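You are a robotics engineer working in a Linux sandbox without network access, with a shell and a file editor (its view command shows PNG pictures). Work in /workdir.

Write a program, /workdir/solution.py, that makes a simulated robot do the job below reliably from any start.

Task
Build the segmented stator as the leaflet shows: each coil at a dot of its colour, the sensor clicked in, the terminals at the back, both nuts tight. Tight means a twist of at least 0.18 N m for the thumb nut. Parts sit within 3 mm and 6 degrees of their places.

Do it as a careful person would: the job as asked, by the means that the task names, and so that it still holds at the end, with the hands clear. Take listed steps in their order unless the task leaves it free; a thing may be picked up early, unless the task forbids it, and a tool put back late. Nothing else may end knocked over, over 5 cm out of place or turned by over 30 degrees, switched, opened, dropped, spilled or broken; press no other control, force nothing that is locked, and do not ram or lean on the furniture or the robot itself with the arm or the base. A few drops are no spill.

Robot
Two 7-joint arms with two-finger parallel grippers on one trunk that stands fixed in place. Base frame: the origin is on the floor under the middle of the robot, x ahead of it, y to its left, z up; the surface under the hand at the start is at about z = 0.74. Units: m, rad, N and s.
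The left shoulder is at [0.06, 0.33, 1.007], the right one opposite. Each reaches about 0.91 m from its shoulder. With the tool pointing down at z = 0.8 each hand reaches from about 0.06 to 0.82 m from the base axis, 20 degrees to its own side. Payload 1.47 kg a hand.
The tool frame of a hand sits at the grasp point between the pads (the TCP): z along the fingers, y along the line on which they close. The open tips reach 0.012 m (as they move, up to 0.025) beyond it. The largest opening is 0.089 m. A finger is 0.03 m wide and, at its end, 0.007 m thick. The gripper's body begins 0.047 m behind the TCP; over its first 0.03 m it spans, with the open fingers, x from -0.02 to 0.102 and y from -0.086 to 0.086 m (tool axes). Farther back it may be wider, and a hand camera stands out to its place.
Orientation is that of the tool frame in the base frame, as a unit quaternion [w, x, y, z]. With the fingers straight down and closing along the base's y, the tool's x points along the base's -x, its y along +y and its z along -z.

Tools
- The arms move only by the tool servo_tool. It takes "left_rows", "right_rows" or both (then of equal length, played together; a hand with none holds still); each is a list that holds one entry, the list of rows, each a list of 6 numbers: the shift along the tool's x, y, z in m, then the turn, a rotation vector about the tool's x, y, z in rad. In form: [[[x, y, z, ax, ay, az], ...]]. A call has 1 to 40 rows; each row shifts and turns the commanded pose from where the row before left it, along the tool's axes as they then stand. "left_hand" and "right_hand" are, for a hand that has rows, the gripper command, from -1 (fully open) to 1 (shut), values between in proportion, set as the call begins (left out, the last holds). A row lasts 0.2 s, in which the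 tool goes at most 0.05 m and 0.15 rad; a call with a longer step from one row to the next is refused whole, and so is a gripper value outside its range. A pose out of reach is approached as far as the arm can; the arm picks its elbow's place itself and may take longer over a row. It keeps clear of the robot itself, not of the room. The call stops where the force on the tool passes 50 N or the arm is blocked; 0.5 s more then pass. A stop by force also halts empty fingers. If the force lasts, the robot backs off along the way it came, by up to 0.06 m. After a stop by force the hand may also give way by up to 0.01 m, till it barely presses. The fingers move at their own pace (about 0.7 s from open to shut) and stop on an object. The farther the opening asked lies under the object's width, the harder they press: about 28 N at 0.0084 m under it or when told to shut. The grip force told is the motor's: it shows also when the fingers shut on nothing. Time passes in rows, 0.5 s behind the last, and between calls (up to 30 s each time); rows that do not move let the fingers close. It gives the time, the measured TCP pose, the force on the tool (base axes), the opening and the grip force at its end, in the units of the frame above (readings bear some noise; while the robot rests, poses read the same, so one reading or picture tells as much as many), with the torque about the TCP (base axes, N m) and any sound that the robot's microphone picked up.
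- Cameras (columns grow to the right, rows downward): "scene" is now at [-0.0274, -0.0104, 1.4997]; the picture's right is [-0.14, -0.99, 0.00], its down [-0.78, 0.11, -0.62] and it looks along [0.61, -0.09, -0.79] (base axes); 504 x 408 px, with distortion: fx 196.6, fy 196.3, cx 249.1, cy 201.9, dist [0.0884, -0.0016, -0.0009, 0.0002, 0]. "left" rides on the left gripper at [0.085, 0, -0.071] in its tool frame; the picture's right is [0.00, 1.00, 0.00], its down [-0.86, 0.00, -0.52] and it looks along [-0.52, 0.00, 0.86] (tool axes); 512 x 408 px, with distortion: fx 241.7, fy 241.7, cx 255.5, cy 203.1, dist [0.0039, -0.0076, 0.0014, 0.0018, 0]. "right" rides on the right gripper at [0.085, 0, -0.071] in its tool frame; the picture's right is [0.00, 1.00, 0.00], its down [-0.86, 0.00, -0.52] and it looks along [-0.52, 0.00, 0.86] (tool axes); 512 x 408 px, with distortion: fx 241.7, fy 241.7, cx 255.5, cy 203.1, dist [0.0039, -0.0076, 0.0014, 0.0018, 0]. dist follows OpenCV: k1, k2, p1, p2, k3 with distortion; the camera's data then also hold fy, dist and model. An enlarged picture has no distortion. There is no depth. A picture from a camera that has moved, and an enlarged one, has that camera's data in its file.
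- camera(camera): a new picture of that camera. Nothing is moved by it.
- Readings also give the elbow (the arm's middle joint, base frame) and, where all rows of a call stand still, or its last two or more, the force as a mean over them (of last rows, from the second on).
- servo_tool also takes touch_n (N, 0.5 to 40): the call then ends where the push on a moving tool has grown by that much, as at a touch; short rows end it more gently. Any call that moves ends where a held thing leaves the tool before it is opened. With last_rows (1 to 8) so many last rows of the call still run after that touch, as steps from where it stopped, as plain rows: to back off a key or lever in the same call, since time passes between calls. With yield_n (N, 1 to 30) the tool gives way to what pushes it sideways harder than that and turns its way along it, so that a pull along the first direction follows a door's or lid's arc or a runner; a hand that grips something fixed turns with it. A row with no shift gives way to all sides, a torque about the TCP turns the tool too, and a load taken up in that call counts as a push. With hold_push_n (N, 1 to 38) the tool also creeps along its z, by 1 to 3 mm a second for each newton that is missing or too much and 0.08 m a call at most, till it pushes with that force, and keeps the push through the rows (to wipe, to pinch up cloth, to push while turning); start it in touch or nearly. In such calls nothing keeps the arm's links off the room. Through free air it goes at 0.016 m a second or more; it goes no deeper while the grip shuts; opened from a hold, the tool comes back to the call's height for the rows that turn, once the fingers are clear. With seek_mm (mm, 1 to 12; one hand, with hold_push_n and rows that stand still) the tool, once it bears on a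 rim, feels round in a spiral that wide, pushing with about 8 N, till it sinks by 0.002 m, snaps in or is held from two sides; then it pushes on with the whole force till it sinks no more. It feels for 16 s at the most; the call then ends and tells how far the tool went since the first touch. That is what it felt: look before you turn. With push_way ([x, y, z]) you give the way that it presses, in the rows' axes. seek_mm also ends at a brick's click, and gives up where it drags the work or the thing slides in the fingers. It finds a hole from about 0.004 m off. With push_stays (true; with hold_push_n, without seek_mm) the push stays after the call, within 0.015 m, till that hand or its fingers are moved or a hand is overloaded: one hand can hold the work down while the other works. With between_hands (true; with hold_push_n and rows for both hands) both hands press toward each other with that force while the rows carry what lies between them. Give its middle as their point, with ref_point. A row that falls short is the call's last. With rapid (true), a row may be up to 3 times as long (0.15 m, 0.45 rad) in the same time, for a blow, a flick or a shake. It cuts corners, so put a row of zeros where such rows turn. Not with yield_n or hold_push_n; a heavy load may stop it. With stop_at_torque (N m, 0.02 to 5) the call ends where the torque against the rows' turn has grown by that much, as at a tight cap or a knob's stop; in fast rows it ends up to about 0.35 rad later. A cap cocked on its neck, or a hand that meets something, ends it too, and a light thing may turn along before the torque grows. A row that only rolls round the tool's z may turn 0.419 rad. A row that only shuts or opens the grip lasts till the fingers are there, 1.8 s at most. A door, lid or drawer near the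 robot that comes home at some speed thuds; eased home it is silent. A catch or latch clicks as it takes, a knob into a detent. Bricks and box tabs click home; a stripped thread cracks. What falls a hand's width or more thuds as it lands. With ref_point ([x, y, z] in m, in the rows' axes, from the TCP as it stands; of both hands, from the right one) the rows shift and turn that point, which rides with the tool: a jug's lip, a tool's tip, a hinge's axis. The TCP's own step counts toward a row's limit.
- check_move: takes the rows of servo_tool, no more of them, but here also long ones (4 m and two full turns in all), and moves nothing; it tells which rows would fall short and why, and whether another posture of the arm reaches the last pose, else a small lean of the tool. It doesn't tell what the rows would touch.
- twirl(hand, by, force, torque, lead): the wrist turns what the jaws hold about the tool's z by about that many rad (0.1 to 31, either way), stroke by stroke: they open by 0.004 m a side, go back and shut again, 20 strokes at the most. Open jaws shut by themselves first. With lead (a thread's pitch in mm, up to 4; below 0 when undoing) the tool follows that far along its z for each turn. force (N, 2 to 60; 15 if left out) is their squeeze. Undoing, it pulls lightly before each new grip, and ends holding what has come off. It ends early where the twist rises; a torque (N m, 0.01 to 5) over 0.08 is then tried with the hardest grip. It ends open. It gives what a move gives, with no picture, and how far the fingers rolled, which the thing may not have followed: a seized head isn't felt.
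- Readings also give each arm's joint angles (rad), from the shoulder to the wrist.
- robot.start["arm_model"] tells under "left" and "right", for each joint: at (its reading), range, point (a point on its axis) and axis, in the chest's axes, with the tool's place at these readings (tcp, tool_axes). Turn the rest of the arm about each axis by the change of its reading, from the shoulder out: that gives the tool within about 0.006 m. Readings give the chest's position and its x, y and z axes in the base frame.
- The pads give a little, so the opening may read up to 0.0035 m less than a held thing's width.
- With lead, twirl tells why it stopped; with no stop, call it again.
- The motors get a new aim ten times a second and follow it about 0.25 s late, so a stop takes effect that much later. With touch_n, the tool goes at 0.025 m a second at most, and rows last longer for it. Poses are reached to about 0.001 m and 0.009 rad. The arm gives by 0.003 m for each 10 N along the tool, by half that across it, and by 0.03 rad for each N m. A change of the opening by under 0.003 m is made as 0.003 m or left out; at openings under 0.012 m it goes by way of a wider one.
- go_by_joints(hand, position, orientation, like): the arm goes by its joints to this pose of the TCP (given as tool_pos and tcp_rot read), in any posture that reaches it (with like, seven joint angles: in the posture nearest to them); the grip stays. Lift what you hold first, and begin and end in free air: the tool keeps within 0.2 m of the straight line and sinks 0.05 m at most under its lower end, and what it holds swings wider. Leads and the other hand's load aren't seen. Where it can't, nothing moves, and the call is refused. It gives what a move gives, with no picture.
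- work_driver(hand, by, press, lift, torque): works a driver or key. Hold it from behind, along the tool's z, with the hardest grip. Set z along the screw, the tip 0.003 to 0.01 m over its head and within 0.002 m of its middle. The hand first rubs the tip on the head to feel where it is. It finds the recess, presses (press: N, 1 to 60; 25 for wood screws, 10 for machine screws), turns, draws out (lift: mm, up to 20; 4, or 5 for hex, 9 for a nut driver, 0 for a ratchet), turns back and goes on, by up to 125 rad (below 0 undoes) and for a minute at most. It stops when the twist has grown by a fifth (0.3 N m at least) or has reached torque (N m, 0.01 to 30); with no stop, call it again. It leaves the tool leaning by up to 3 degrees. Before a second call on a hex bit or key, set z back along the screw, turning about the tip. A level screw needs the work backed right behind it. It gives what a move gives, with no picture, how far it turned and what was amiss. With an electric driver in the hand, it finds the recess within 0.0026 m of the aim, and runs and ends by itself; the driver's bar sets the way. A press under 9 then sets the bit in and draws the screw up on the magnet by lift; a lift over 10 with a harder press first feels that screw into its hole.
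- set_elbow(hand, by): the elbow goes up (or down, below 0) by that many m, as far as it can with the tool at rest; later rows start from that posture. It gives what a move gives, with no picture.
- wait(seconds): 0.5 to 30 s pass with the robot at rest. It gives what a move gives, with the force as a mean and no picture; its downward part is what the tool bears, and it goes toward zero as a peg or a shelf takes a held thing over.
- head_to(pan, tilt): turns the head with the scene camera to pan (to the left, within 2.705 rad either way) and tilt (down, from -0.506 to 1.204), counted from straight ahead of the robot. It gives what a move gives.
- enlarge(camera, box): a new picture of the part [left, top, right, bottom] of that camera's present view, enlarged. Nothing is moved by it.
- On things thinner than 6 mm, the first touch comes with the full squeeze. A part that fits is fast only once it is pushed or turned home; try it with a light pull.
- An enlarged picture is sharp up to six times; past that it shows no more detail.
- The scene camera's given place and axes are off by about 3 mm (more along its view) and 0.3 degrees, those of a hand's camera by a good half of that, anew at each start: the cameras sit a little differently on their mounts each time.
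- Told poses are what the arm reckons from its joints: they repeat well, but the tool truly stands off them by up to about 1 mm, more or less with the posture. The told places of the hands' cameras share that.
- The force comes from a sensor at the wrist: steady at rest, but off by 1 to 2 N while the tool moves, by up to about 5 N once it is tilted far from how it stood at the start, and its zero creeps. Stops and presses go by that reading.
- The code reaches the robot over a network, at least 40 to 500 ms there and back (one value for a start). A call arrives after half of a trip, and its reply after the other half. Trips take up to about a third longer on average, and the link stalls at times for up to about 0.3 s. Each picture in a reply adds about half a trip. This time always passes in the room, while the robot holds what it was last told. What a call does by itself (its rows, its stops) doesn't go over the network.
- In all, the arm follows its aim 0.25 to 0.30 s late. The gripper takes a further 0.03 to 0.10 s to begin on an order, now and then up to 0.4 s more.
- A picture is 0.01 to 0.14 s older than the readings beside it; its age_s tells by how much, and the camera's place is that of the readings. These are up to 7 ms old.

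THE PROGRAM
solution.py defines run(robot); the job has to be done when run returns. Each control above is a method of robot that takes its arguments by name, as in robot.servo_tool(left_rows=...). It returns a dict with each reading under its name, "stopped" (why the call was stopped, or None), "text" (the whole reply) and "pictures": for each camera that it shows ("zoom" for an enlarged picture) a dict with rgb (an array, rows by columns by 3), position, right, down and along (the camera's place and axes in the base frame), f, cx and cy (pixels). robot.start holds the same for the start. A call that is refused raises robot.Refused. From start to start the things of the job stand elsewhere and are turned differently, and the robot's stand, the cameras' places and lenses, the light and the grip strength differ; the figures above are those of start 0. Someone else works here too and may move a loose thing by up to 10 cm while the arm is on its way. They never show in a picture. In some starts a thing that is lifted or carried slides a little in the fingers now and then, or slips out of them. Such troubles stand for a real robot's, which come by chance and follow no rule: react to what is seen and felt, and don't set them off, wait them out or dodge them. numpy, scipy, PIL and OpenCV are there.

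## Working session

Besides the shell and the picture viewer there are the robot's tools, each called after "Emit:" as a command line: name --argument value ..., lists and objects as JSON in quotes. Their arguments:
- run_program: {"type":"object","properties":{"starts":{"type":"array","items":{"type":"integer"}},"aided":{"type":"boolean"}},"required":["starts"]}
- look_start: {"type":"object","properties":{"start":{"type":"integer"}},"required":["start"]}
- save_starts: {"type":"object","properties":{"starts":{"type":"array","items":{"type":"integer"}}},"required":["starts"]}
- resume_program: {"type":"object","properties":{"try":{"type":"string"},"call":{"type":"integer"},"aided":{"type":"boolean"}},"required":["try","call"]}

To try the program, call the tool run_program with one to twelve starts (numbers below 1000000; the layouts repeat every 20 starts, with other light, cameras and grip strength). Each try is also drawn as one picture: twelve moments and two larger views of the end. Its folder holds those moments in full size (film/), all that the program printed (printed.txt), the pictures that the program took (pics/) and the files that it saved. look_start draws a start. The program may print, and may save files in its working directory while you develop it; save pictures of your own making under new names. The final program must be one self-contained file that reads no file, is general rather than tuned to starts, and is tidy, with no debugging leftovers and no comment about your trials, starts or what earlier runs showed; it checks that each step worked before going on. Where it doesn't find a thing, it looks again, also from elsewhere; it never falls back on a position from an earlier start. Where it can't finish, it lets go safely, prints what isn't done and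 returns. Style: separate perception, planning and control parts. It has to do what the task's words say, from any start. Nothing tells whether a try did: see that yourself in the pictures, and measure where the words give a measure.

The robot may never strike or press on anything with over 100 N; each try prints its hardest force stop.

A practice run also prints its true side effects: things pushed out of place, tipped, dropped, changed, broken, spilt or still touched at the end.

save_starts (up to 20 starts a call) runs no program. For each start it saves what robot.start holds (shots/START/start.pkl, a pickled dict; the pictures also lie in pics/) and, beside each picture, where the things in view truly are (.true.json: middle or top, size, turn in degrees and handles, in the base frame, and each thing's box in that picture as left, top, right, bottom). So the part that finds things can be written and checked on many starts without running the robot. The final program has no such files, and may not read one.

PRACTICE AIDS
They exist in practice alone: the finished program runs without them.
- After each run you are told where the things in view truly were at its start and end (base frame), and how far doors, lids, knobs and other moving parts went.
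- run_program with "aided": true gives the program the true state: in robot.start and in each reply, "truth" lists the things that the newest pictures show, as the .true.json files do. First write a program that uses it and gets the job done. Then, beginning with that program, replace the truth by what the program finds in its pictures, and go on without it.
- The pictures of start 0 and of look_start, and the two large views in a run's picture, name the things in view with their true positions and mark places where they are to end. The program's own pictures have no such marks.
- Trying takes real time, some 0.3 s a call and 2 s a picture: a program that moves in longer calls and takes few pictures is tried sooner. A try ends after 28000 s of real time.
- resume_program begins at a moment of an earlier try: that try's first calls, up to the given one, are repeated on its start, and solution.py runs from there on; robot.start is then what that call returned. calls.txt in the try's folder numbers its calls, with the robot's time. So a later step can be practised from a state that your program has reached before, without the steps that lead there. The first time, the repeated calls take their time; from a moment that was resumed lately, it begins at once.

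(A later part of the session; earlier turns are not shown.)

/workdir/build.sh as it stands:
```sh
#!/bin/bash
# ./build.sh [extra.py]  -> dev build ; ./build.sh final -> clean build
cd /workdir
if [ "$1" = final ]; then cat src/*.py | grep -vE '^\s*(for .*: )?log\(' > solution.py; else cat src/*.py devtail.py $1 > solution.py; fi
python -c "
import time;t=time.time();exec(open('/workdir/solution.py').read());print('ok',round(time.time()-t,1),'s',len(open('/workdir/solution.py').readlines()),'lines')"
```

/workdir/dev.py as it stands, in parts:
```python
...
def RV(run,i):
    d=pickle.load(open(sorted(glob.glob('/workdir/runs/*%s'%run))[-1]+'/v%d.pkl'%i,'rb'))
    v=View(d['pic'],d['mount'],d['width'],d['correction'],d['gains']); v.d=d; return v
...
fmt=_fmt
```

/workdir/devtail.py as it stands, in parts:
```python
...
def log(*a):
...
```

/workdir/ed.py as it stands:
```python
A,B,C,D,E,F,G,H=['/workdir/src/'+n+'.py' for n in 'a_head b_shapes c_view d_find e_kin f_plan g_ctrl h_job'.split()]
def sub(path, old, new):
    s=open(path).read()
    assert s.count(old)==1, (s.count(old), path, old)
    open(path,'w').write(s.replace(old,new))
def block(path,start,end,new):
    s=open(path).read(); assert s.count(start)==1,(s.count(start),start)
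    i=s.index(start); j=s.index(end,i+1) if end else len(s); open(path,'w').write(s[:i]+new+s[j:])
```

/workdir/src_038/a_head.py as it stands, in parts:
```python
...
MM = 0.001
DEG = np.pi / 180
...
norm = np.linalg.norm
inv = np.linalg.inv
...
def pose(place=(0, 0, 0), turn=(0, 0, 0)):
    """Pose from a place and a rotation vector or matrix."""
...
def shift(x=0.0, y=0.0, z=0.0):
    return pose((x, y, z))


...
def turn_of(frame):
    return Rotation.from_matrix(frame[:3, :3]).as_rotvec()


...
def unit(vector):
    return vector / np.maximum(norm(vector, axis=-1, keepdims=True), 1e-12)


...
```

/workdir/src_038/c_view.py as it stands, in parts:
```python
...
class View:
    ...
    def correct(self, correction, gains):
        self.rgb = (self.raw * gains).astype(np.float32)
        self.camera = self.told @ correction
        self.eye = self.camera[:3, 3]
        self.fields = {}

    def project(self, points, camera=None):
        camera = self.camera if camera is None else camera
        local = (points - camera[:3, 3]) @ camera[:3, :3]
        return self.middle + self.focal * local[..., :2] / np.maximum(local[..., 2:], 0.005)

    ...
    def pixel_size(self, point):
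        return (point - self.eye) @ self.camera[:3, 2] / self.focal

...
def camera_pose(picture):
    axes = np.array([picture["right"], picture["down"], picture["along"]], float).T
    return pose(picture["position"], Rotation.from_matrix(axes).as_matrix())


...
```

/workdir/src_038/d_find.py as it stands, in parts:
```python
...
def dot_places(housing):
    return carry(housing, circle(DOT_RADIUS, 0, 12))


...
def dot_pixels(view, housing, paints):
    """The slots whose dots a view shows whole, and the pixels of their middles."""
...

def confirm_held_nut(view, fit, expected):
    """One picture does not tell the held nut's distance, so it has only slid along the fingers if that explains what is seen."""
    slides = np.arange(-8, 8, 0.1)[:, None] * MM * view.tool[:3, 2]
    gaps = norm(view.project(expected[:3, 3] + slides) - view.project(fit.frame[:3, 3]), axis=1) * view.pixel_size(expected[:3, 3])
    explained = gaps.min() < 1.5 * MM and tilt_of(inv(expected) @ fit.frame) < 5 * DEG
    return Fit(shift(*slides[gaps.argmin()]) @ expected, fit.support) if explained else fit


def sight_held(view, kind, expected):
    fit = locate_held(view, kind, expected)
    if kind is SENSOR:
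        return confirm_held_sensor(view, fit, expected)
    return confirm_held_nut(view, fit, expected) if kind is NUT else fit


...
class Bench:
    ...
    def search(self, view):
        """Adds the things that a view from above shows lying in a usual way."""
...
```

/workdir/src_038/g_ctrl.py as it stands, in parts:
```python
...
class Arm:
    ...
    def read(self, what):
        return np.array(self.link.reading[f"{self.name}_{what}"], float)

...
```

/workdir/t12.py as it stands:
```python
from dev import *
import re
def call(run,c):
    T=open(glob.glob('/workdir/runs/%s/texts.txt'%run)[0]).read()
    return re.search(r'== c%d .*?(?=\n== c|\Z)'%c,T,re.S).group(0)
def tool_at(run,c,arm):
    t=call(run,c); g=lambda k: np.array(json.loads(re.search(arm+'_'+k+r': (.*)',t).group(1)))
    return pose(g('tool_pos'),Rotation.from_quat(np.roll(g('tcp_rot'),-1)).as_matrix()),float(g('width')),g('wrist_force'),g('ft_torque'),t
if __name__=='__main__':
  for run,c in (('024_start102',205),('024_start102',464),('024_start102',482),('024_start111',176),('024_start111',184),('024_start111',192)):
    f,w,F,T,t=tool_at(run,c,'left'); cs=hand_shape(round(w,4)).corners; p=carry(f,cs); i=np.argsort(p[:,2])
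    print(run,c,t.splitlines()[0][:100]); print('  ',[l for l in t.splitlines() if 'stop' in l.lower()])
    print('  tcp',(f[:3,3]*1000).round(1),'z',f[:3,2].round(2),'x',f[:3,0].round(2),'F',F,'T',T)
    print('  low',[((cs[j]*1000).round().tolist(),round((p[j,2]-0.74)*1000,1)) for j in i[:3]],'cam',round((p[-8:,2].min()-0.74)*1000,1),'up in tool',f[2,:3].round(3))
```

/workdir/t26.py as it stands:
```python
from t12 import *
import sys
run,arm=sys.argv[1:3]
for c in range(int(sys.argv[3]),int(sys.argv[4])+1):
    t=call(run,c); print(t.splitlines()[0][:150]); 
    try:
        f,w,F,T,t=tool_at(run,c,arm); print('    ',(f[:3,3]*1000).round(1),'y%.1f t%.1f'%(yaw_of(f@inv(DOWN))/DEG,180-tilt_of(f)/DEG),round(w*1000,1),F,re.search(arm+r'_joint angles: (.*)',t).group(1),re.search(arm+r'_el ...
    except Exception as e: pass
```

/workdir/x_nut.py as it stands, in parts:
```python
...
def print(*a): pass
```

```bash
cd /workdir; cat > t31.py <<'EOF'
import glob,re,sys,numpy as np
N=lambda t:[float(x) for x in re.findall(r'-?\d+\.?\d*',t)]
R=[]
for d in sorted(glob.glob('/workdir/runs/037*')):
    L=[l.split('] ',1)[1] for l in open(d+'/log.txt').read().splitlines() if '] ' in l]
    for i,t in enumerate(L):
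        if t.startswith('PROBE') and L[i+1].startswith('P '):
            n=N(t); h=N([m for m in L[:i] if m.startswith('held')][-1]); got=[]
            for m in L[i+1:]:
                if not m.startswith('P '): break
                k=N(m)
                if m.split()[-1]=='None' or k[4]<1.8: got.append(k[2:4])
            if not got: continue
            tx=np.array(n[:2]); tx/=np.linalg.norm(tx); ty=np.array([tx[1],-tx[0]])
            true=-(np.mean(got,0)-np.array(n[5:7])); foot=np.array(n[2:4])
            x,y,z=h[1:4]; p=.64*x+.77*z
            R.append([true@tx,true@ty,x,y,z,foot@tx,foot@ty,.64*p,1.56*p])
            print(d[-3:],len(got),np.round(R[-1],1))
R=np.array(R)
for nm,e in (('prior',0*R[:,0]),('centre',R[:,2]),('foot',R[:,5]),('perp',R[:,7]),('xonly',R[:,8])): print(nm,'x rms',np.sqrt(np.mean((e-R[:,0])**2)).round(2),'mean',np.mean(e-R[:,0]).round(2))
for nm,e in (('prior',0*R[:,0]),('centre',R[:,3]),('foot',R[:,6])): print(nm,'y rms',np.sqrt(np.mean((e-R[:,1])**2)).round(2))
EOF
python t31.py
```

```text
417 6 [-0.6 -0.4 -0.2 -0.   0.  -0.7 -0.  -0.1 -0.2]
417 5 [-0.7 -0.3 -1.3 -0.1  0.4 -1.3 -0.1 -0.3 -0.8]
417 5 [-0.3  0.3 -0.6 -0.2  0.8 -0.6 -0.2  0.1  0.3]
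500 5 [ 0.7  0.1  0.1 -0.1  0.4 -0.1 -0.2  0.3  0.6]
500 7 [ 0.7  0.6 -0.4 -0.1  0.8 -0.4 -0.   0.2  0.6]
500 8 [ 0.6  0.4 -0.6 -0.1  1.1 -0.6 -0.   0.3  0.7]
545 4 [-0.2  0.4 -1.5  0.2  0.9 -1.7  0.1 -0.2 -0.4]
545 5 [-0.9  0.  -1.   0.   0.6 -1.  -0.  -0.2 -0.4]
545 7 [-0.  -0.3 -1.2  0.   0.5 -1.2  0.  -0.2 -0.6]
563 10 [-1.   0.  -1.  -0.5  1.  -1.  -0.5  0.1  0.2]
563 1 [-0.4  0.4 -2.1  0.6 -0.1 -2.1  0.6 -0.9 -2.2]
prior x rms 0.61 mean 0.19
centre x rms 0.93 mean -0.71
foot x rms 0.96 mean -0.78
perp x rms 0.52 mean 0.11
xonly x rms 0.71 mean -0.01
prior y rms 0.33
centre y rms 0.37
foot y rms 0.37
```

```bash
cd /workdir; cat > /tmp/e.py <<'EOF'
from ed import *
block(D,'def confirm_held_nut','def sight_held','''def confirm_held_nut(view, fit, expected):
    """One picture tells the held nut's distance poorly, so that is as expected unless the nut has moved far."""
    ray, moved = unit(expected[:3, 3] - view.eye), (fit.frame - expected)[:3, 3]
    farther = (moved @ ray) * ray
    return replace(fit, frame=shift(*-farther) @ fit.frame) if norm(moved - farther) < 2 * MM and norm(farther) < 4 * MM else fit


''')
EOF
python /tmp/e.py; ./build.sh; python - <<'EOF'
from PIL import Image
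import glob
fs=[sorted(glob.glob(d+'/film/*.png')) for d in sorted(glob.glob('/workdir/runs/038*'))]
print(Image.open(fs[0][-1]).size, Image.open('/workdir/runs/038_start600/film.png').size)
EOF
```

```text
ok 0.8 s 2446 lines
(640, 400) (1280, 1000)
```

View /workdir/runs/038_start604/film.png

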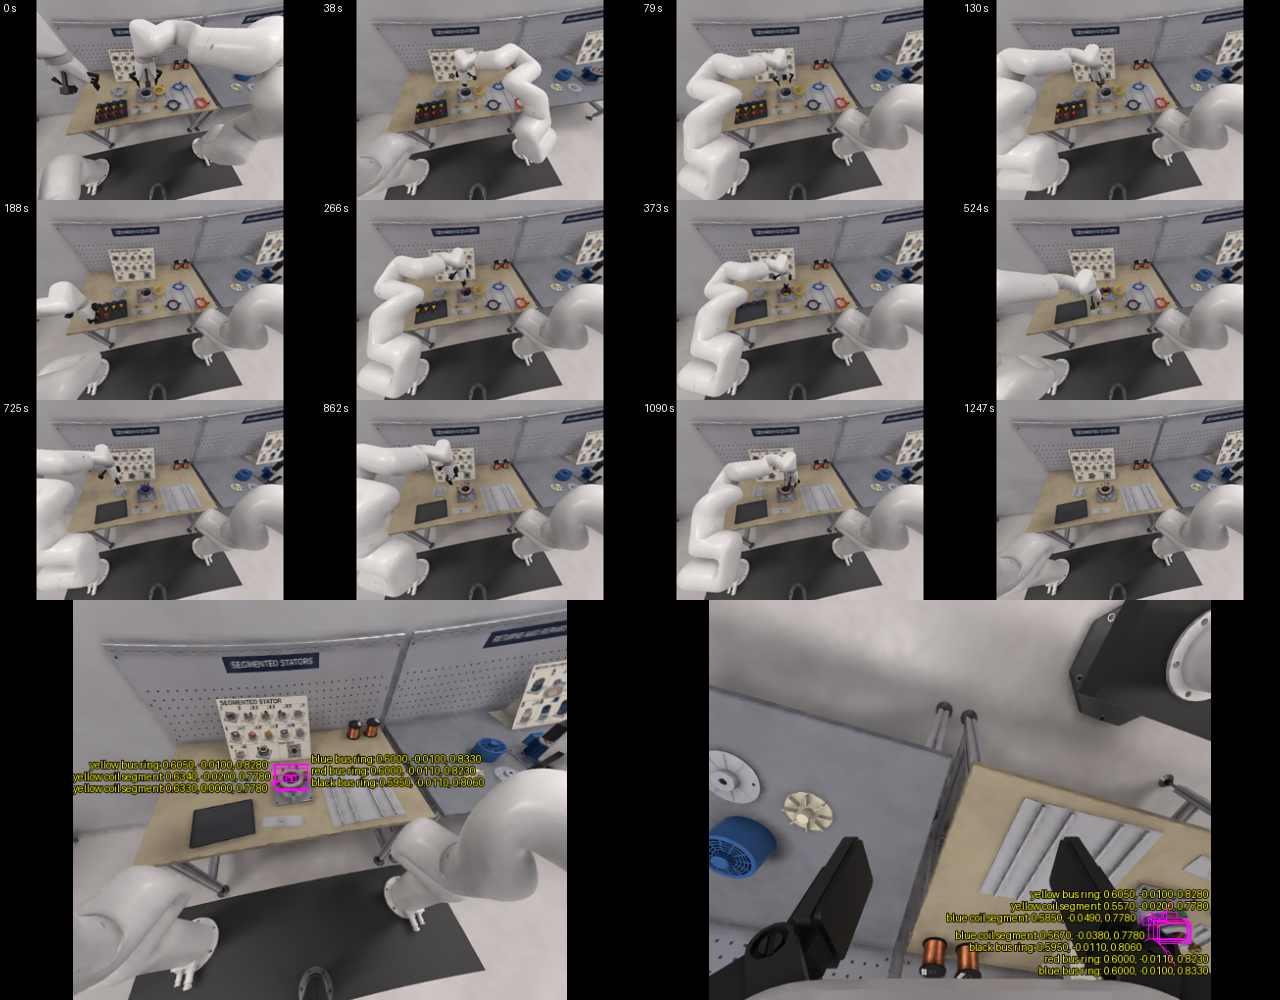

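```bash
cd /workdir; cat > lastv.py <<'EOF'
import sys,glob
from PIL import Image, ImageDraw
ds=sorted(glob.glob('/workdir/runs/%s*'%sys.argv[1])); k=int(sys.argv[2]) if len(sys.argv)>2 else 1
W,H=320,256; im=Image.new('RGB',(W*5,H*((len(ds)*k+4)//5)))
i=0
for d in ds:
    fs=sorted(glob.glob(d+'/pics/*zoom*.png'),key=lambda f:int(f.split('/')[-1].split('_')[0]))
    for f in fs[-k:]:
        p=Image.open(f).resize((W,H)); ImageDraw.Draw(p).text((3,3),d[-3:],fill=(255,0,255)); im.paste(p,(i%5*W,i//5*H)); i+=1
im.save('/workdir/my/a.png')
EOF
ls runs/038_start604/pics | tail -4; python lastv.py 038 2
```

```text
577_zoom.json
577_zoom.png
583_zoom.json
583_zoom.png
```

View /workdir/my/a.png

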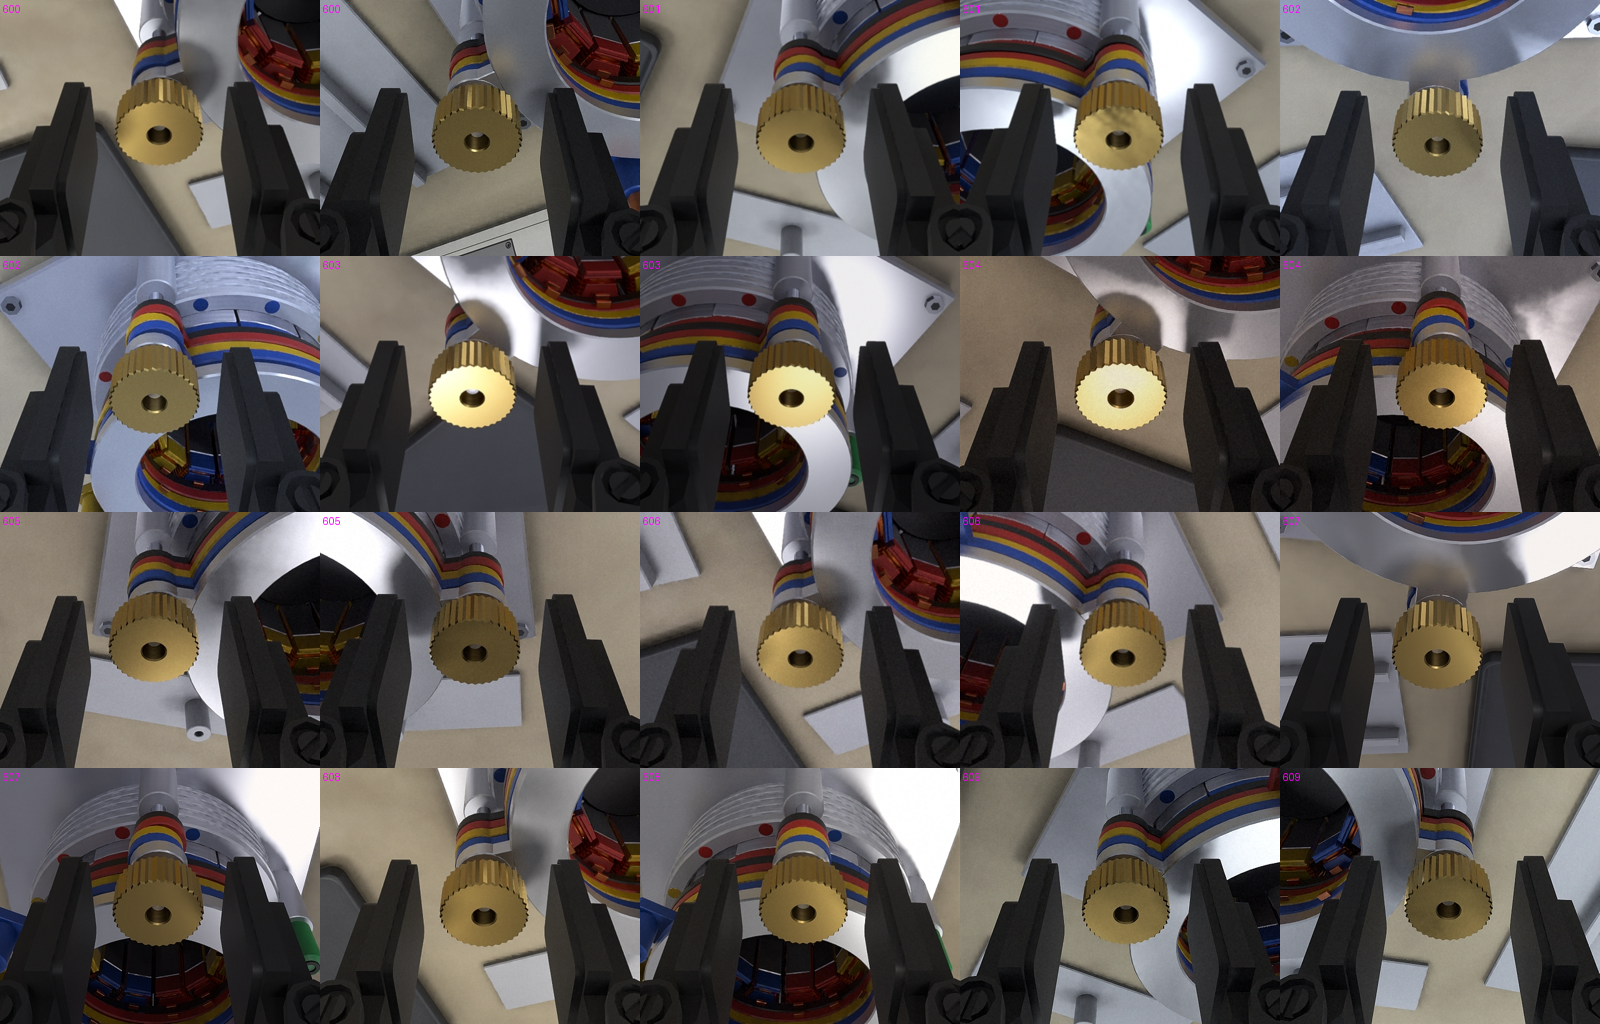

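```bash
cd /workdir; cat dev.py | head -60; grep -n "cal " runs/038_start601/log.txt | cut -c1-200; grep -B4 -A6 "20 mm over" runs/038_start604/log.txt | cut -c1-200; for r in 030 036 038; do grep -h "] cal " runs/${r}*/log.txt | sed -E 's/.*\] ([0-9.]+) \[([0-9]+, [0-9]+.*)\] \[.*/\1 \2/' ; done | sort -r | head -8
```

```text
import glob,pickle,time,json,sys
exec(''.join(open(f).read() for f in sorted(glob.glob('/workdir/src/*.py'))+['/workdir/devtail.py']))
np.set_printoptions(precision=4, suppress=True, linewidth=170)
_s=pickle.load(open('/workdir/shots/0/start.pkl','rb'))
MOUNT0=inv(pose(_s['right_tool_pos'],DOWN[:3,:3]))@camera_pose(_s['pictures']['right'])
eR=np.load('/workdir/my/eR.npy'); eL=np.load('/workdir/my/eL.npy')
CR=pose(eR[5:8],eR[8:11]); CL=pose(eL[5:8],eL[8:11]); H0=level(eR[:3],eR[3])
KINDS={k.name:k for k in ALL_KINDS}
def V(p,c=np.eye(4),w=0.0888,g=1.0):
    if isinstance(p,str): p=pickle.load(open('/workdir/runs/'+p+'.pkl','rb'))
    return View(p,MOUNT0,w,c,g)
def RV(run,i):
    d=pickle.load(open(sorted(glob.glob('/workdir/runs/*%s'%run))[-1]+'/v%d.pkl'%i,'rb'))
    v=View(d['pic'],d['mount'],d['width'],d['correction'],d['gains']); v.d=d; return v
def draw(v,items=(),scale=1.0,crop=None,creases=False,text=None):
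    """items: (shape,frame) or point arrays"""
    im=cv2.resize(np.clip(v.rgb[...,::-1],0,255).astype(np.uint8),None,fx=scale,fy=scale,interpolation=cv2.INTER_CUBIC)
    allp=[]
    for it in items:
        px=outline(v,it[0],it[1],creases)[1] if isinstance(it,tuple) else v.project(np.atleast_2d(it))
        for u in px: cv2.circle(im,tuple(np.round(((u+0.5)*scale-0.5)*16).astype(int).tolist()),8,(0,255,0),-1,cv2.LINE_AA,4)
        allp.append(px)
    if crop:
        c=((np.vstack(allp).min(0)+np.vstack(allp).max(0))/2+0.5)*scale if len(allp) and len(np.vstack(allp)) else np.array(im.shape[1::-1])/2
        im=cv2.getRectSubPix(im,(crop,crop),tuple(np.round(c).tolist()))
    if text is not None: cv2.putText(im,str(text),(4,16),0,0.55,(255,0,255),2)
    return im
def sheet(ims,cols,name='/workdir/my/a.png'):
    h=max(i.shape[0] for i in ims); w=max(i.shape[1] for i in ims)
    ims=[cv2.copyMakeBorder(i,0,h-i.shape[0],0,w-i.shape[1],0) for i in ims]
    while len(ims)%cols: ims.append(ims[0]*0)
    cv2.imwrite(name,np.vstack([np.hstack(ims[i:i+cols]) for i in range(0,len(ims),cols)]))
def show(f): return _fmt(f.frame), round(float(f.support),2)
fmt=_fmt
1:[38 c21 v7] cal right [0.4442, -0.1104, 0.7878] -0.08 0.7878 [0.2, -0.49, 0.27] [0.1, -0.22, 0.14] [1.09, 1.06, 1.0] 0.08 [12, 12, 12, 12, 11, 12] ['yellow', 'blue', 'blue', 'red', 'red', 'yellow', 
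2:[95 c52 v20] cal left [0.4455, -0.109, 0.7882] 0.12 0.7885 [0.36, 1.32, 0.57] [0.18, 0.1, -0.07] [1.15, 1.1, 1.01] 0.64 [12, 12, 11, 12, 12, 12] ['yellow', 'blue', 'blue', 'red', 'red', 'yellow', 'y
[514 c298 v58] press -0.19 [0.0, 0.4, 1.2] []
[514 c298 v58] STATE sensor
[524 c304 v60] seen sensor <[410.7, 77.1, 751.7] y-6.6 t90.0> 1.00 [0.23, 0.57, 2.32]
[524 c304 v60] post None
[532 c307 v60] TROUBLE the fingers met something 20 mm over their place at the sensor
[540 c312 v62] seen sensor <[410.8, 77.1, 752.2] y-6.7 t90.0> 0.98 [0.12, -0.03, 0.56]
[540 c312 v62] post <[424.8, 55.1, 764.9] y0.0 t0.0>
[554 c316 v62] grip sensor left 3.62 9.98 left 1.11 width 13.70 [0.2, 0.0, 0.8] [0.63, 0.6, -0.13, 1.8, 0.3, 1.34, 0.23]
[572 c321 v63] held 0.7778 [0.0, 0.0, -0.0] [0.0, 0.0, 0.0] 13.70 [-0.28, 0.45, 0.9, 2.31, -2.66, 0.51, 2.45]
[572 c321 v63] dots 3 [-0.69, 0.49, -0.21] 0.03 0.09
[575 c323 v63] put [0.0, 0.0] height 4.50 left 0.7486 [0.3, 0.4, 0.5] [0.96, 0.12]
0.64 12, 12, 11, 12, 12, 12
0.31 12, 11, 12, 12, 12, 11
0.28 12, 12, 12, 12, 11, 12
0.22 12, 12, 12, 12, 11, 12
0.22 12, 12, 12, 12, 11, 12
0.20 12, 12, 12, 12, 11, 11
0.18 12, 12, 12, 12, 12, 12
0.18 12, 12, 12, 12, 12, 11
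```

```bash
cd /workdir; cat > t32.py <<'EOF'
from dev import *
run='038_start601'
st=pickle.load(open('/workdir/runs/%s/state_red_coil_in_slot_4.pkl'%run,'rb')); H=st['arms']['left']['housing']; C=st['arms']['left']['correction']
for i in range(14,21):
    v=RV(run,i); v.correct(C,st['arms']['left']['gains'])
    px=dot_pixels(v,H,st['dots'])
    if len(px)<4: print(i,len(px)); continue
    e=np.array([(v.project(dot_places(H)[s])-p)*v.pixel_size(H[:3,3])/MM for s,p in px.items()])
    print(i,len(px),e.mean(0).round(2),e.std(0).round(2),fmt(v.tool),v.d['pic'].get('age_s'))
EOF
python t32.py; python t26.py 038_start601 left 34 52 2>&1 | cut -c1-220
```

```text
14 12 [0.34 0.26] [0.11 0.07] <[391.1, -102.3, 948.9] y117.8 t179.9> 0.105
15 12 [ 0.21 -0.17] [0.09 0.18] <[434.9, -118.6, 887.0] y136.2 t179.8> 0.135
16 11 [-0.12 -0.05] [0.09 0.04] <[477.8, -151.7, 948.9] y-126.0 t179.9> 0.128
17 12 [ 0.22 -0.23] [0.04 0.04] <[428.8, -107.7, 891.5] y173.7 t163.0> 0.108
18 12 [-0.17 -0.31] [0.12 0.15] <[420.1, -128.8, 954.3] y-140.0 t151.6> 0.124
19 12 [-1.64  1.23] [0.17 0.28] <[444.1, -96.9, 887.1] y125.3 t179.7> 0.118
20 10 [ 0.83 -0.61] [0.1  0.12] <[443.7, -97.4, 887.3] y141.2 t179.6> 0.117
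== c34 go_by_joints {'hand': 'right', 'position': [0.24740060475780742, -0.08581344371978755, 0.9352868697395594], 'orientation': [0.0968224096852655,
     [ 249.9  660.3 1080.1] y-17.2 t0.1 88.9 [ 0.  -0.1 -0.2] [-1.005, -0.33, -0.038, 2.051, -0.01, 1.421, 1.801] [0.0341, 0.293, 1.3009] []
== c35 enlarge {'camera': 'right', 'box': [4, 4, 508, 404]}
== c36 go_by_joints {'hand': 'right', 'position': [0.25, -0.66, 1.08], 'orientation': [6.054476678419262e-17, -0.14943813247359922, 0.9887710779360424
     [ 250.1  660.1 1080.1] y-17.2 t0.1 88.9 [-0.2 -0.1 -0.2] [-1.004, -0.33, -0.037, 2.051, -0.01, 1.421, 1.801] [0.0341, 0.293, 1.3009] []
== c37 go_by_joints {'hand': 'left', 'position': [0.39096840932194504, -0.10237124157643993, 0.9486115654454419], 'orientation': [6.10532947532234e-17
     [ 391.  -102.3  948.9] y-8.6 t0.1 88.9 [ 0.  -0.1 -0.3] [0.866, 0.264, 0.058, 1.761, -0.017, 1.119, -2.361] [0.14, 0.2311, 1.2759] []
== c38 enlarge {'camera': 'left', 'box': [170, 126, 340, 261]}
== c39 go_by_joints {'hand': 'left', 'position': [0.43511772968455414, -0.11907245940993878, 0.8873774600342985], 'orientation': [5.701054116854575e-1
     [ 434.8 -119.   887.1] y42.9 t0.2 88.9 [-0.1 -0.1 -0.2] [0.866, 0.459, 0.012, 1.658, -0.009, 1.026, -1.511] [0.1739, 0.1951, 1.2461] []
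== c40 enlarge {'camera': 'left', 'box': [134, 84, 375, 276]}
== c41 go_by_joints {'hand': 'left', 'position': [0.4781147681235931, -0.1522554071542604, 0.9486115654454419], 'orientation': [-2.6484306564290057e-1
     [ 478.1 -152.4  948.6] y129.0 t0.1 88.9 [-0.1 -0.1 -0.3] [0.859, 0.614, -0.005, 1.237, 0.003, 1.288, -0.037] [0.1989, 0.1702, 1.2163] []
== c42 enlarge {'camera': 'left', 'box': [170, 126, 340, 261]}
== c43 go_by_joints {'hand': 'left', 'position': [0.42912489468090237, -0.10849549456652763, 0.8912485566491662], 'orientation': [0.008318644145075533
     [ 429.7 -108.2  891.4] y173.9 t17.2 88.9 [-0.2  0.   0.1] [0.935, 0.293, -0.005, 1.96, -0.335, 0.709, 1.058] [0.1409, 0.2211, 1.2721] []
== c44 enlarge {'camera': 'left', 'box': [131, 91, 381, 292]}
== c45 go_by_joints {'hand': 'left', 'position': [0.4210778038470443, -0.12916314053291977, 0.9547509438136481], 'orientation': [-0.0835093791236254, 
     [ 421.1 -128.6  954.4] y-140.7 t28.6 88.9 [ 0.8 -0.5  0.5] [1.096, 0.464, -0.012, 1.504, -0.499, 1.318, 1.936] [0.142, 0.1721, 1.245] []
== c46 enlarge {'camera': 'left', 'box': [161, 126, 351, 278]}
== c47 go_by_joints {'hand': 'left', 'position': [0.44382829184824074, -0.0977752448168295, 0.8873774600342985], 'orientation': [4.368172973496043e-17
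     [443.8 -97.4 886.9] y-88.9 t0.2 88.9 [ 0.1  0.2 -0.4] [0.84, 0.424, -0.002, 1.712, 0.003, 1.007, 2.426] [0.1731, 0.205, 1.2519] []
== c48 enlarge {'camera': 'left', 'box': [136, 84, 376, 276]}
== c49 enlarge {'camera': 'left', 'box': [4, 4, 508, 404]}
== c50 servo_tool {'left_rows': 2, 'left_hand': 1.0}
     [ 444.9 -108.9  883.9] y-89.0 t0.3 0.0 [ 0.   0.1 -0.2] [0.852, 0.454, 0.0, 1.679, 0.0, 1.005, 2.438] [0.1762, 0.198, 1.247] []
== c51 servo_tool {'left_rows': 3}
     [ 445.4 -108.6  812.1] y-89.0 t0.2 0.0 [-0.2 -0.1 -0.4] [0.852, 0.559, -0.003, 1.735, 0.003, 0.848, 2.436] [0.1921, 0.1799, 1.228] []
== c52 servo_tool {'left_rows': 6, 'touch_n': np.float64(3.0)}
     [ 445.5 -108.7  800.9] y-89.0 t0.2 0.0 [-0.1  0.   0.2] [0.853, 0.579, -0.003, 1.738, 0.003, 0.826, 2.436] [0.1952, 0.176, 1.2232] ["stopped in row 6 (left hand): the force on the tool changed by as much as was aske
```

```bash
cd /workdir; cat > t33.py <<'EOF'
from dev import *
import re,collections
out=collections.defaultdict(list)
for d in sorted(glob.glob('/workdir/runs/%s*'%sys.argv[1])):
    T=open(d+'/texts.txt').read().split('== c')[1:]; vi=0; last=None
    for t in T:
        head=t.split('\n')[0]; ctl=head.split()[1]
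        if ctl=='enlarge':
            p=pickle.load(open(d+'/v%d.pkl'%vi,'rb')); vi+=1; arm=p['arm']
            if last is None: continue
            g=lambda k:json.loads(re.search(arm+'_'+k+r': (\[.*?\])',last[1])[1])
            P=pose(g('tool_pos'),Rotation.from_quat(np.roll(g('tcp_rot'),-1)).as_matrix())
            tool=camera_pose(p['pic'])@inv(p['mount']); off=inv(P)@tool
            out[last[0]].append((norm(off[:3,3])/MM,norm(turn_of(off))/DEG)); last=None
        elif '_tool_pos' in t: last=(ctl,t)
for k,v in out.items():
    v=np.array(v); print(k,len(v),'mm',np.percentile(v[:,0],[50,90,99,100]).round(2),'deg',np.percentile(v[:,1],[50,90,99,100]).round(2))
EOF
python t33.py 038
```

```text
go_by_joints 282 mm [0.86 1.62 2.02 2.33] deg [0.13 0.23 0.3  0.56]
servo_tool 744 mm [0.76 1.4  2.17 8.88] deg [0.12 0.2  0.28 0.37]
twirl 80 mm [0.77 1.51 1.81 1.88] deg [0.12 0.19 0.25 0.27]
```

```bash
cd /workdir; sed -i 's|out\[last\[0\]\].append.*|out[(d[-3:],arm,last[0])].append(np.r_[off[:3,3]/MM,turn_of(off)/DEG]); last=None|; s|^    v=np.array(v); print.*|    v=np.array(v); len(v)>5 and k[0]<"603" and print(k,len(v),"mean",v.mean(0).round(2),"sd",v.std(0).round(2))|' t33.py; python t33.py 038; python - <<'EOF'
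import pickle,numpy as np,glob
for i in (19,20): 
    p=pickle.load(open('/workdir/runs/038_start601/v%d.pkl'%i,'rb')); print({k:v for k,v in p['pic'].items() if k!='rgb'}); print(p['mount'].round(4))
EOF
grep -A14 "== c48 " runs/038_start601/texts.txt | cut -c1-300
```

```text
('600', 'right', 'go_by_joints') 14 mean [ 0.6  -0.12 -0.37  0.06 -0.01  0.02] sd [0.6  0.41 0.41 0.05 0.05 0.06]
('600', 'right', 'servo_tool') 31 mean [ 0.55  0.36 -0.25  0.07  0.01  0.04] sd [0.47 0.48 0.27 0.04 0.05 0.05]
('600', 'left', 'go_by_joints') 14 mean [-0.23  0.34 -0.12  0.05 -0.03  0.09] sd [0.31 0.21 0.17 0.05 0.04 0.07]
('600', 'left', 'servo_tool') 47 mean [-0.33  0.25 -0.14  0.04 -0.04  0.04] sd [0.31 0.37 0.3  0.05 0.05 0.04]
('601', 'right', 'go_by_joints') 12 mean [-0.59  0.32  0.23 -0.04 -0.02 -0.09] sd [0.46 0.58 0.33 0.03 0.05 0.05]
('601', 'right', 'servo_tool') 20 mean [-0.44  0.31  0.16 -0.07 -0.04 -0.08] sd [0.43 0.55 0.18 0.05 0.05 0.05]
('601', 'left', 'go_by_joints') 13 mean [-0.38 -0.22 -0.27  0.05 -0.11 -0.03] sd [0.36 0.3  0.14 0.07 0.06 0.05]
('601', 'left', 'servo_tool') 54 mean [-0.36 -0.21 -0.29  0.04 -0.1  -0.05] sd [0.31 0.33 0.24 0.05 0.06 0.04]
('602', 'right', 'go_by_joints') 15 mean [-0.17  0.79  0.18  0.05  0.03  0.02] sd [0.6  0.6  0.41 0.07 0.08 0.06]
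('602', 'right', 'servo_tool') 14 mean [-0.28  0.88 -0.08  0.04  0.08  0.02] sd [0.54 0.31 0.59 0.04 0.1  0.03]
('602', 'left', 'go_by_joints') 25 mean [-0.34 -0.08  0.11  0.06  0.02  0.06] sd [0.25 0.33 0.28 0.06 0.06 0.06]
('602', 'left', 'servo_tool') 62 mean [-0.33 -0.19  0.19  0.05 -0.    0.02] sd [0.27 0.33 0.28 0.06 0.05 0.05]
('602', 'left', 'twirl') 9 mean [-0.27  0.07  0.13  0.08 -0.04 -0.01] sd [0.16 0.22 0.1  0.06 0.05 0.04]
{'position': array([ 0.4429, -0.0114,  0.9575]), 'right': array([ 0.9998,  0.02  , -0.0048]), 'down': array([ 0.0197, -0.8556,  0.5172]), 'along': array([ 0.0062, -0.5172, -0.8558]), 'f': 514.6, 'cx': 255.8, 'cy': 254.5, 'age_s': 0.118}
[[-4.000e-04 -8.567e-01 -5.158e-01  8.540e-02]
 [ 1.000e+00 -6.000e-04  3.000e-04  1.000e-04]
 [-6.000e-04 -5.158e-01  8.567e-01 -7.050e-02]
 [ 0.000e+00  0.000e+00  0.000e+00  1.000e+00]]
{'position': array([ 0.4426, -0.0118,  0.9576]), 'right': array([ 0.9998,  0.0183, -0.0053]), 'down': array([ 0.0185, -0.8551,  0.5182]), 'along': array([ 0.0049, -0.5182, -0.8553]), 'f': 240.4, 'cx': 257.3, 'cy': 205.0, 'age_s': 0.117}
[[-4.000e-04 -8.567e-01 -5.158e-01  8.540e-02]
 [ 1.000e+00 -6.000e-04  3.000e-04  1.000e-04]
 [-6.000e-04 -5.158e-01  8.567e-01 -7.050e-02]
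 [ 0.000e+00  0.000e+00  0.000e+00  1.000e+00]]
== c48 enlarge {'camera': 'left', 'box': [136, 84, 376, 276]}
2.13 times; it has an f, cx and cy of its own
== c49 enlarge {'camera': 'left', 'box': [4, 4, 508, 404]}
0.99 times; it has an f, cx and cy of its own
== c50 servo_tool {'left_rows': 2, 'left_hand': 1.0}
clock: 91.8
left_tool_pos: [0.4449, -0.1089, 0.8839]
left_tcp_rot: [0.002, 0.701, 0.713, -0.001]
left_wrist_force: [0.0, 0.1, -0.2]
left_ft_torque: [-0.02, -0.01, -0.01]
left_width: 0.0
left_finger_force: 22.5
left_joint angles: [0.852, 0.454, 0.0, 1.679, 0.0, 1.005, 2.438]
left_elbow: [0.1762, 0.198, 1.247]
right_tool_pos: [0.2501, -0.6602, 1.0803]
```

```bash
cd /workdir; cat > t34.py <<'EOF'
from dev import *
import re,collections
N=lambda t:[float(x) for x in re.findall(r'-?\d+\.?\d*',t)]
R=[]
for d in sorted(sum([glob.glob('/workdir/runs/%s*'%r) for r in sys.argv[1:]],[])):
    T=open(d+'/texts.txt').read().split('== c')[1:]; vi=0; last=None; M=collections.defaultdict(list); P={}
    for t in T:
        ctl=t.split()[1]
        if ctl=='enlarge':
            p=pickle.load(open(d+'/v%d.pkl'%vi,'rb')); p['pic'].pop('rgb'); P[vi]=p; vi+=1; arm=p['arm']
            if last is None: continue
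            g=lambda k:json.loads(re.search(arm+'_'+k+r': (\[.*?\])',last)[1])
            M[arm].append(inv(pose(g('tool_pos'),Rotation.from_quat(np.roll(g('tcp_rot'),-1)).as_matrix()))@camera_pose(p['pic'])); last=None
        elif '_tool_pos' in t: last=t
    mount={a:pose(np.median([m[:3,3] for m in ms],0),Rotation.from_matrix([m[:3,:3] for m in ms]).mean().as_matrix()) for a,ms in M.items()}
    print(d[-3:],{a:(m[:3,3]/MM).round(1).tolist() for a,m in mount.items()}) if d[-1] in '05' else 0
    L=open(d+'/log.txt').read().splitlines()
    for i,l in enumerate(L):
        if '] grip ' in l and ' ring ' in l:
            seq=[]
            for m in L[i+1:]:
                w=m.split('] ',1)[1].split()[0]
                if w in('late','then'): continue
                if w not in('held','dots','put'): break
                seq.append(m)
            if w!='seated': continue
            puts=[s for s in seq if '] put' in s]; h=[s for s in seq if '] held' in s][0]
            p=P[int(re.search(r'v(\d+)',h)[1])]; cam=camera_pose(p['pic']); it=p['held'][1]
            old,new=cam@inv(p['mount'])@it,cam@inv(mount[p['arm']])@it
            err=(old-new)[:2,3]/MM; e=(new-p['housing'])[:2,3]/MM
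            R.append([len(puts),*err,*e,*N(puts[0])[-2:]])
            if len(puts)>1: print('   ',d[-3:],len(puts),'mount err',err.round(1),'e',e.round(1),'ok at',N(puts[-1].split('put')[1])[:2])
R=np.array(R); print('mount err rms',np.sqrt((R[:,1:3]**2).mean()),'e rms',np.sqrt((R[:,3:5]**2).mean()),'put rms',np.sqrt((R[:,5:7]**2).mean()),'corr',np.corrcoef(R[:,3:5].ravel(),R[:,5:7].ravel())[0,1])
EOF
python t34.py 030 036 038
```

```text
    402 4 mount err [0.5 0.2] e [-0.1  0.9] ok at [-0.8, 0.0]
415 {'right': [84.9, 0.2, -70.5], 'left': [85.1, 0.0, -70.6]}
    415 2 mount err [0.2 0.7] e [-0.2  0.4] ok at [0.0, 0.0]
    418 5 mount err [-0.4 -0.5] e [0.  0.4] ok at [0.0, 0.0]
    418 5 mount err [-0.3 -0.6] e [ 0.4 -1. ] ok at [0.0, 0.0]
500 {'right': [84.9, -0.0, -70.5], 'left': [85.0, -0.1, -70.6]}
    539 6 mount err [-0.6 -1. ] e [-0.6 -1.2] ok at [0.0, 0.8]
545 {'right': [85.1, 0.1, -70.6], 'left': [85.1, 0.1, -70.6]}
    563 10 mount err [0.1 1.1] e [ 1.  -0.4] ok at [-0.8, -0.8]
    563 7 mount err [0.4 1.1] e [1.  0.6] ok at [0.0, -0.8]
600 {'right': [85.3, 0.2, -70.4], 'left': [85.0, 0.0, -70.6]}
605 {'right': [85.1, -0.1, -70.5], 'left': [85.1, -0.0, -70.6]}
    609 2 mount err [-0.4  0.4] e [-0.3  1.5] ok at [0.0, 0.0]
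    609 2 mount err [-0.1  0.6] e [-0.4  0.4] ok at [0.0, 0.0]
mount err rms 0.5187569906320122 e rms 0.662985109496814 put rms 0.4172826621654498 corr 0.17084060287416283
```

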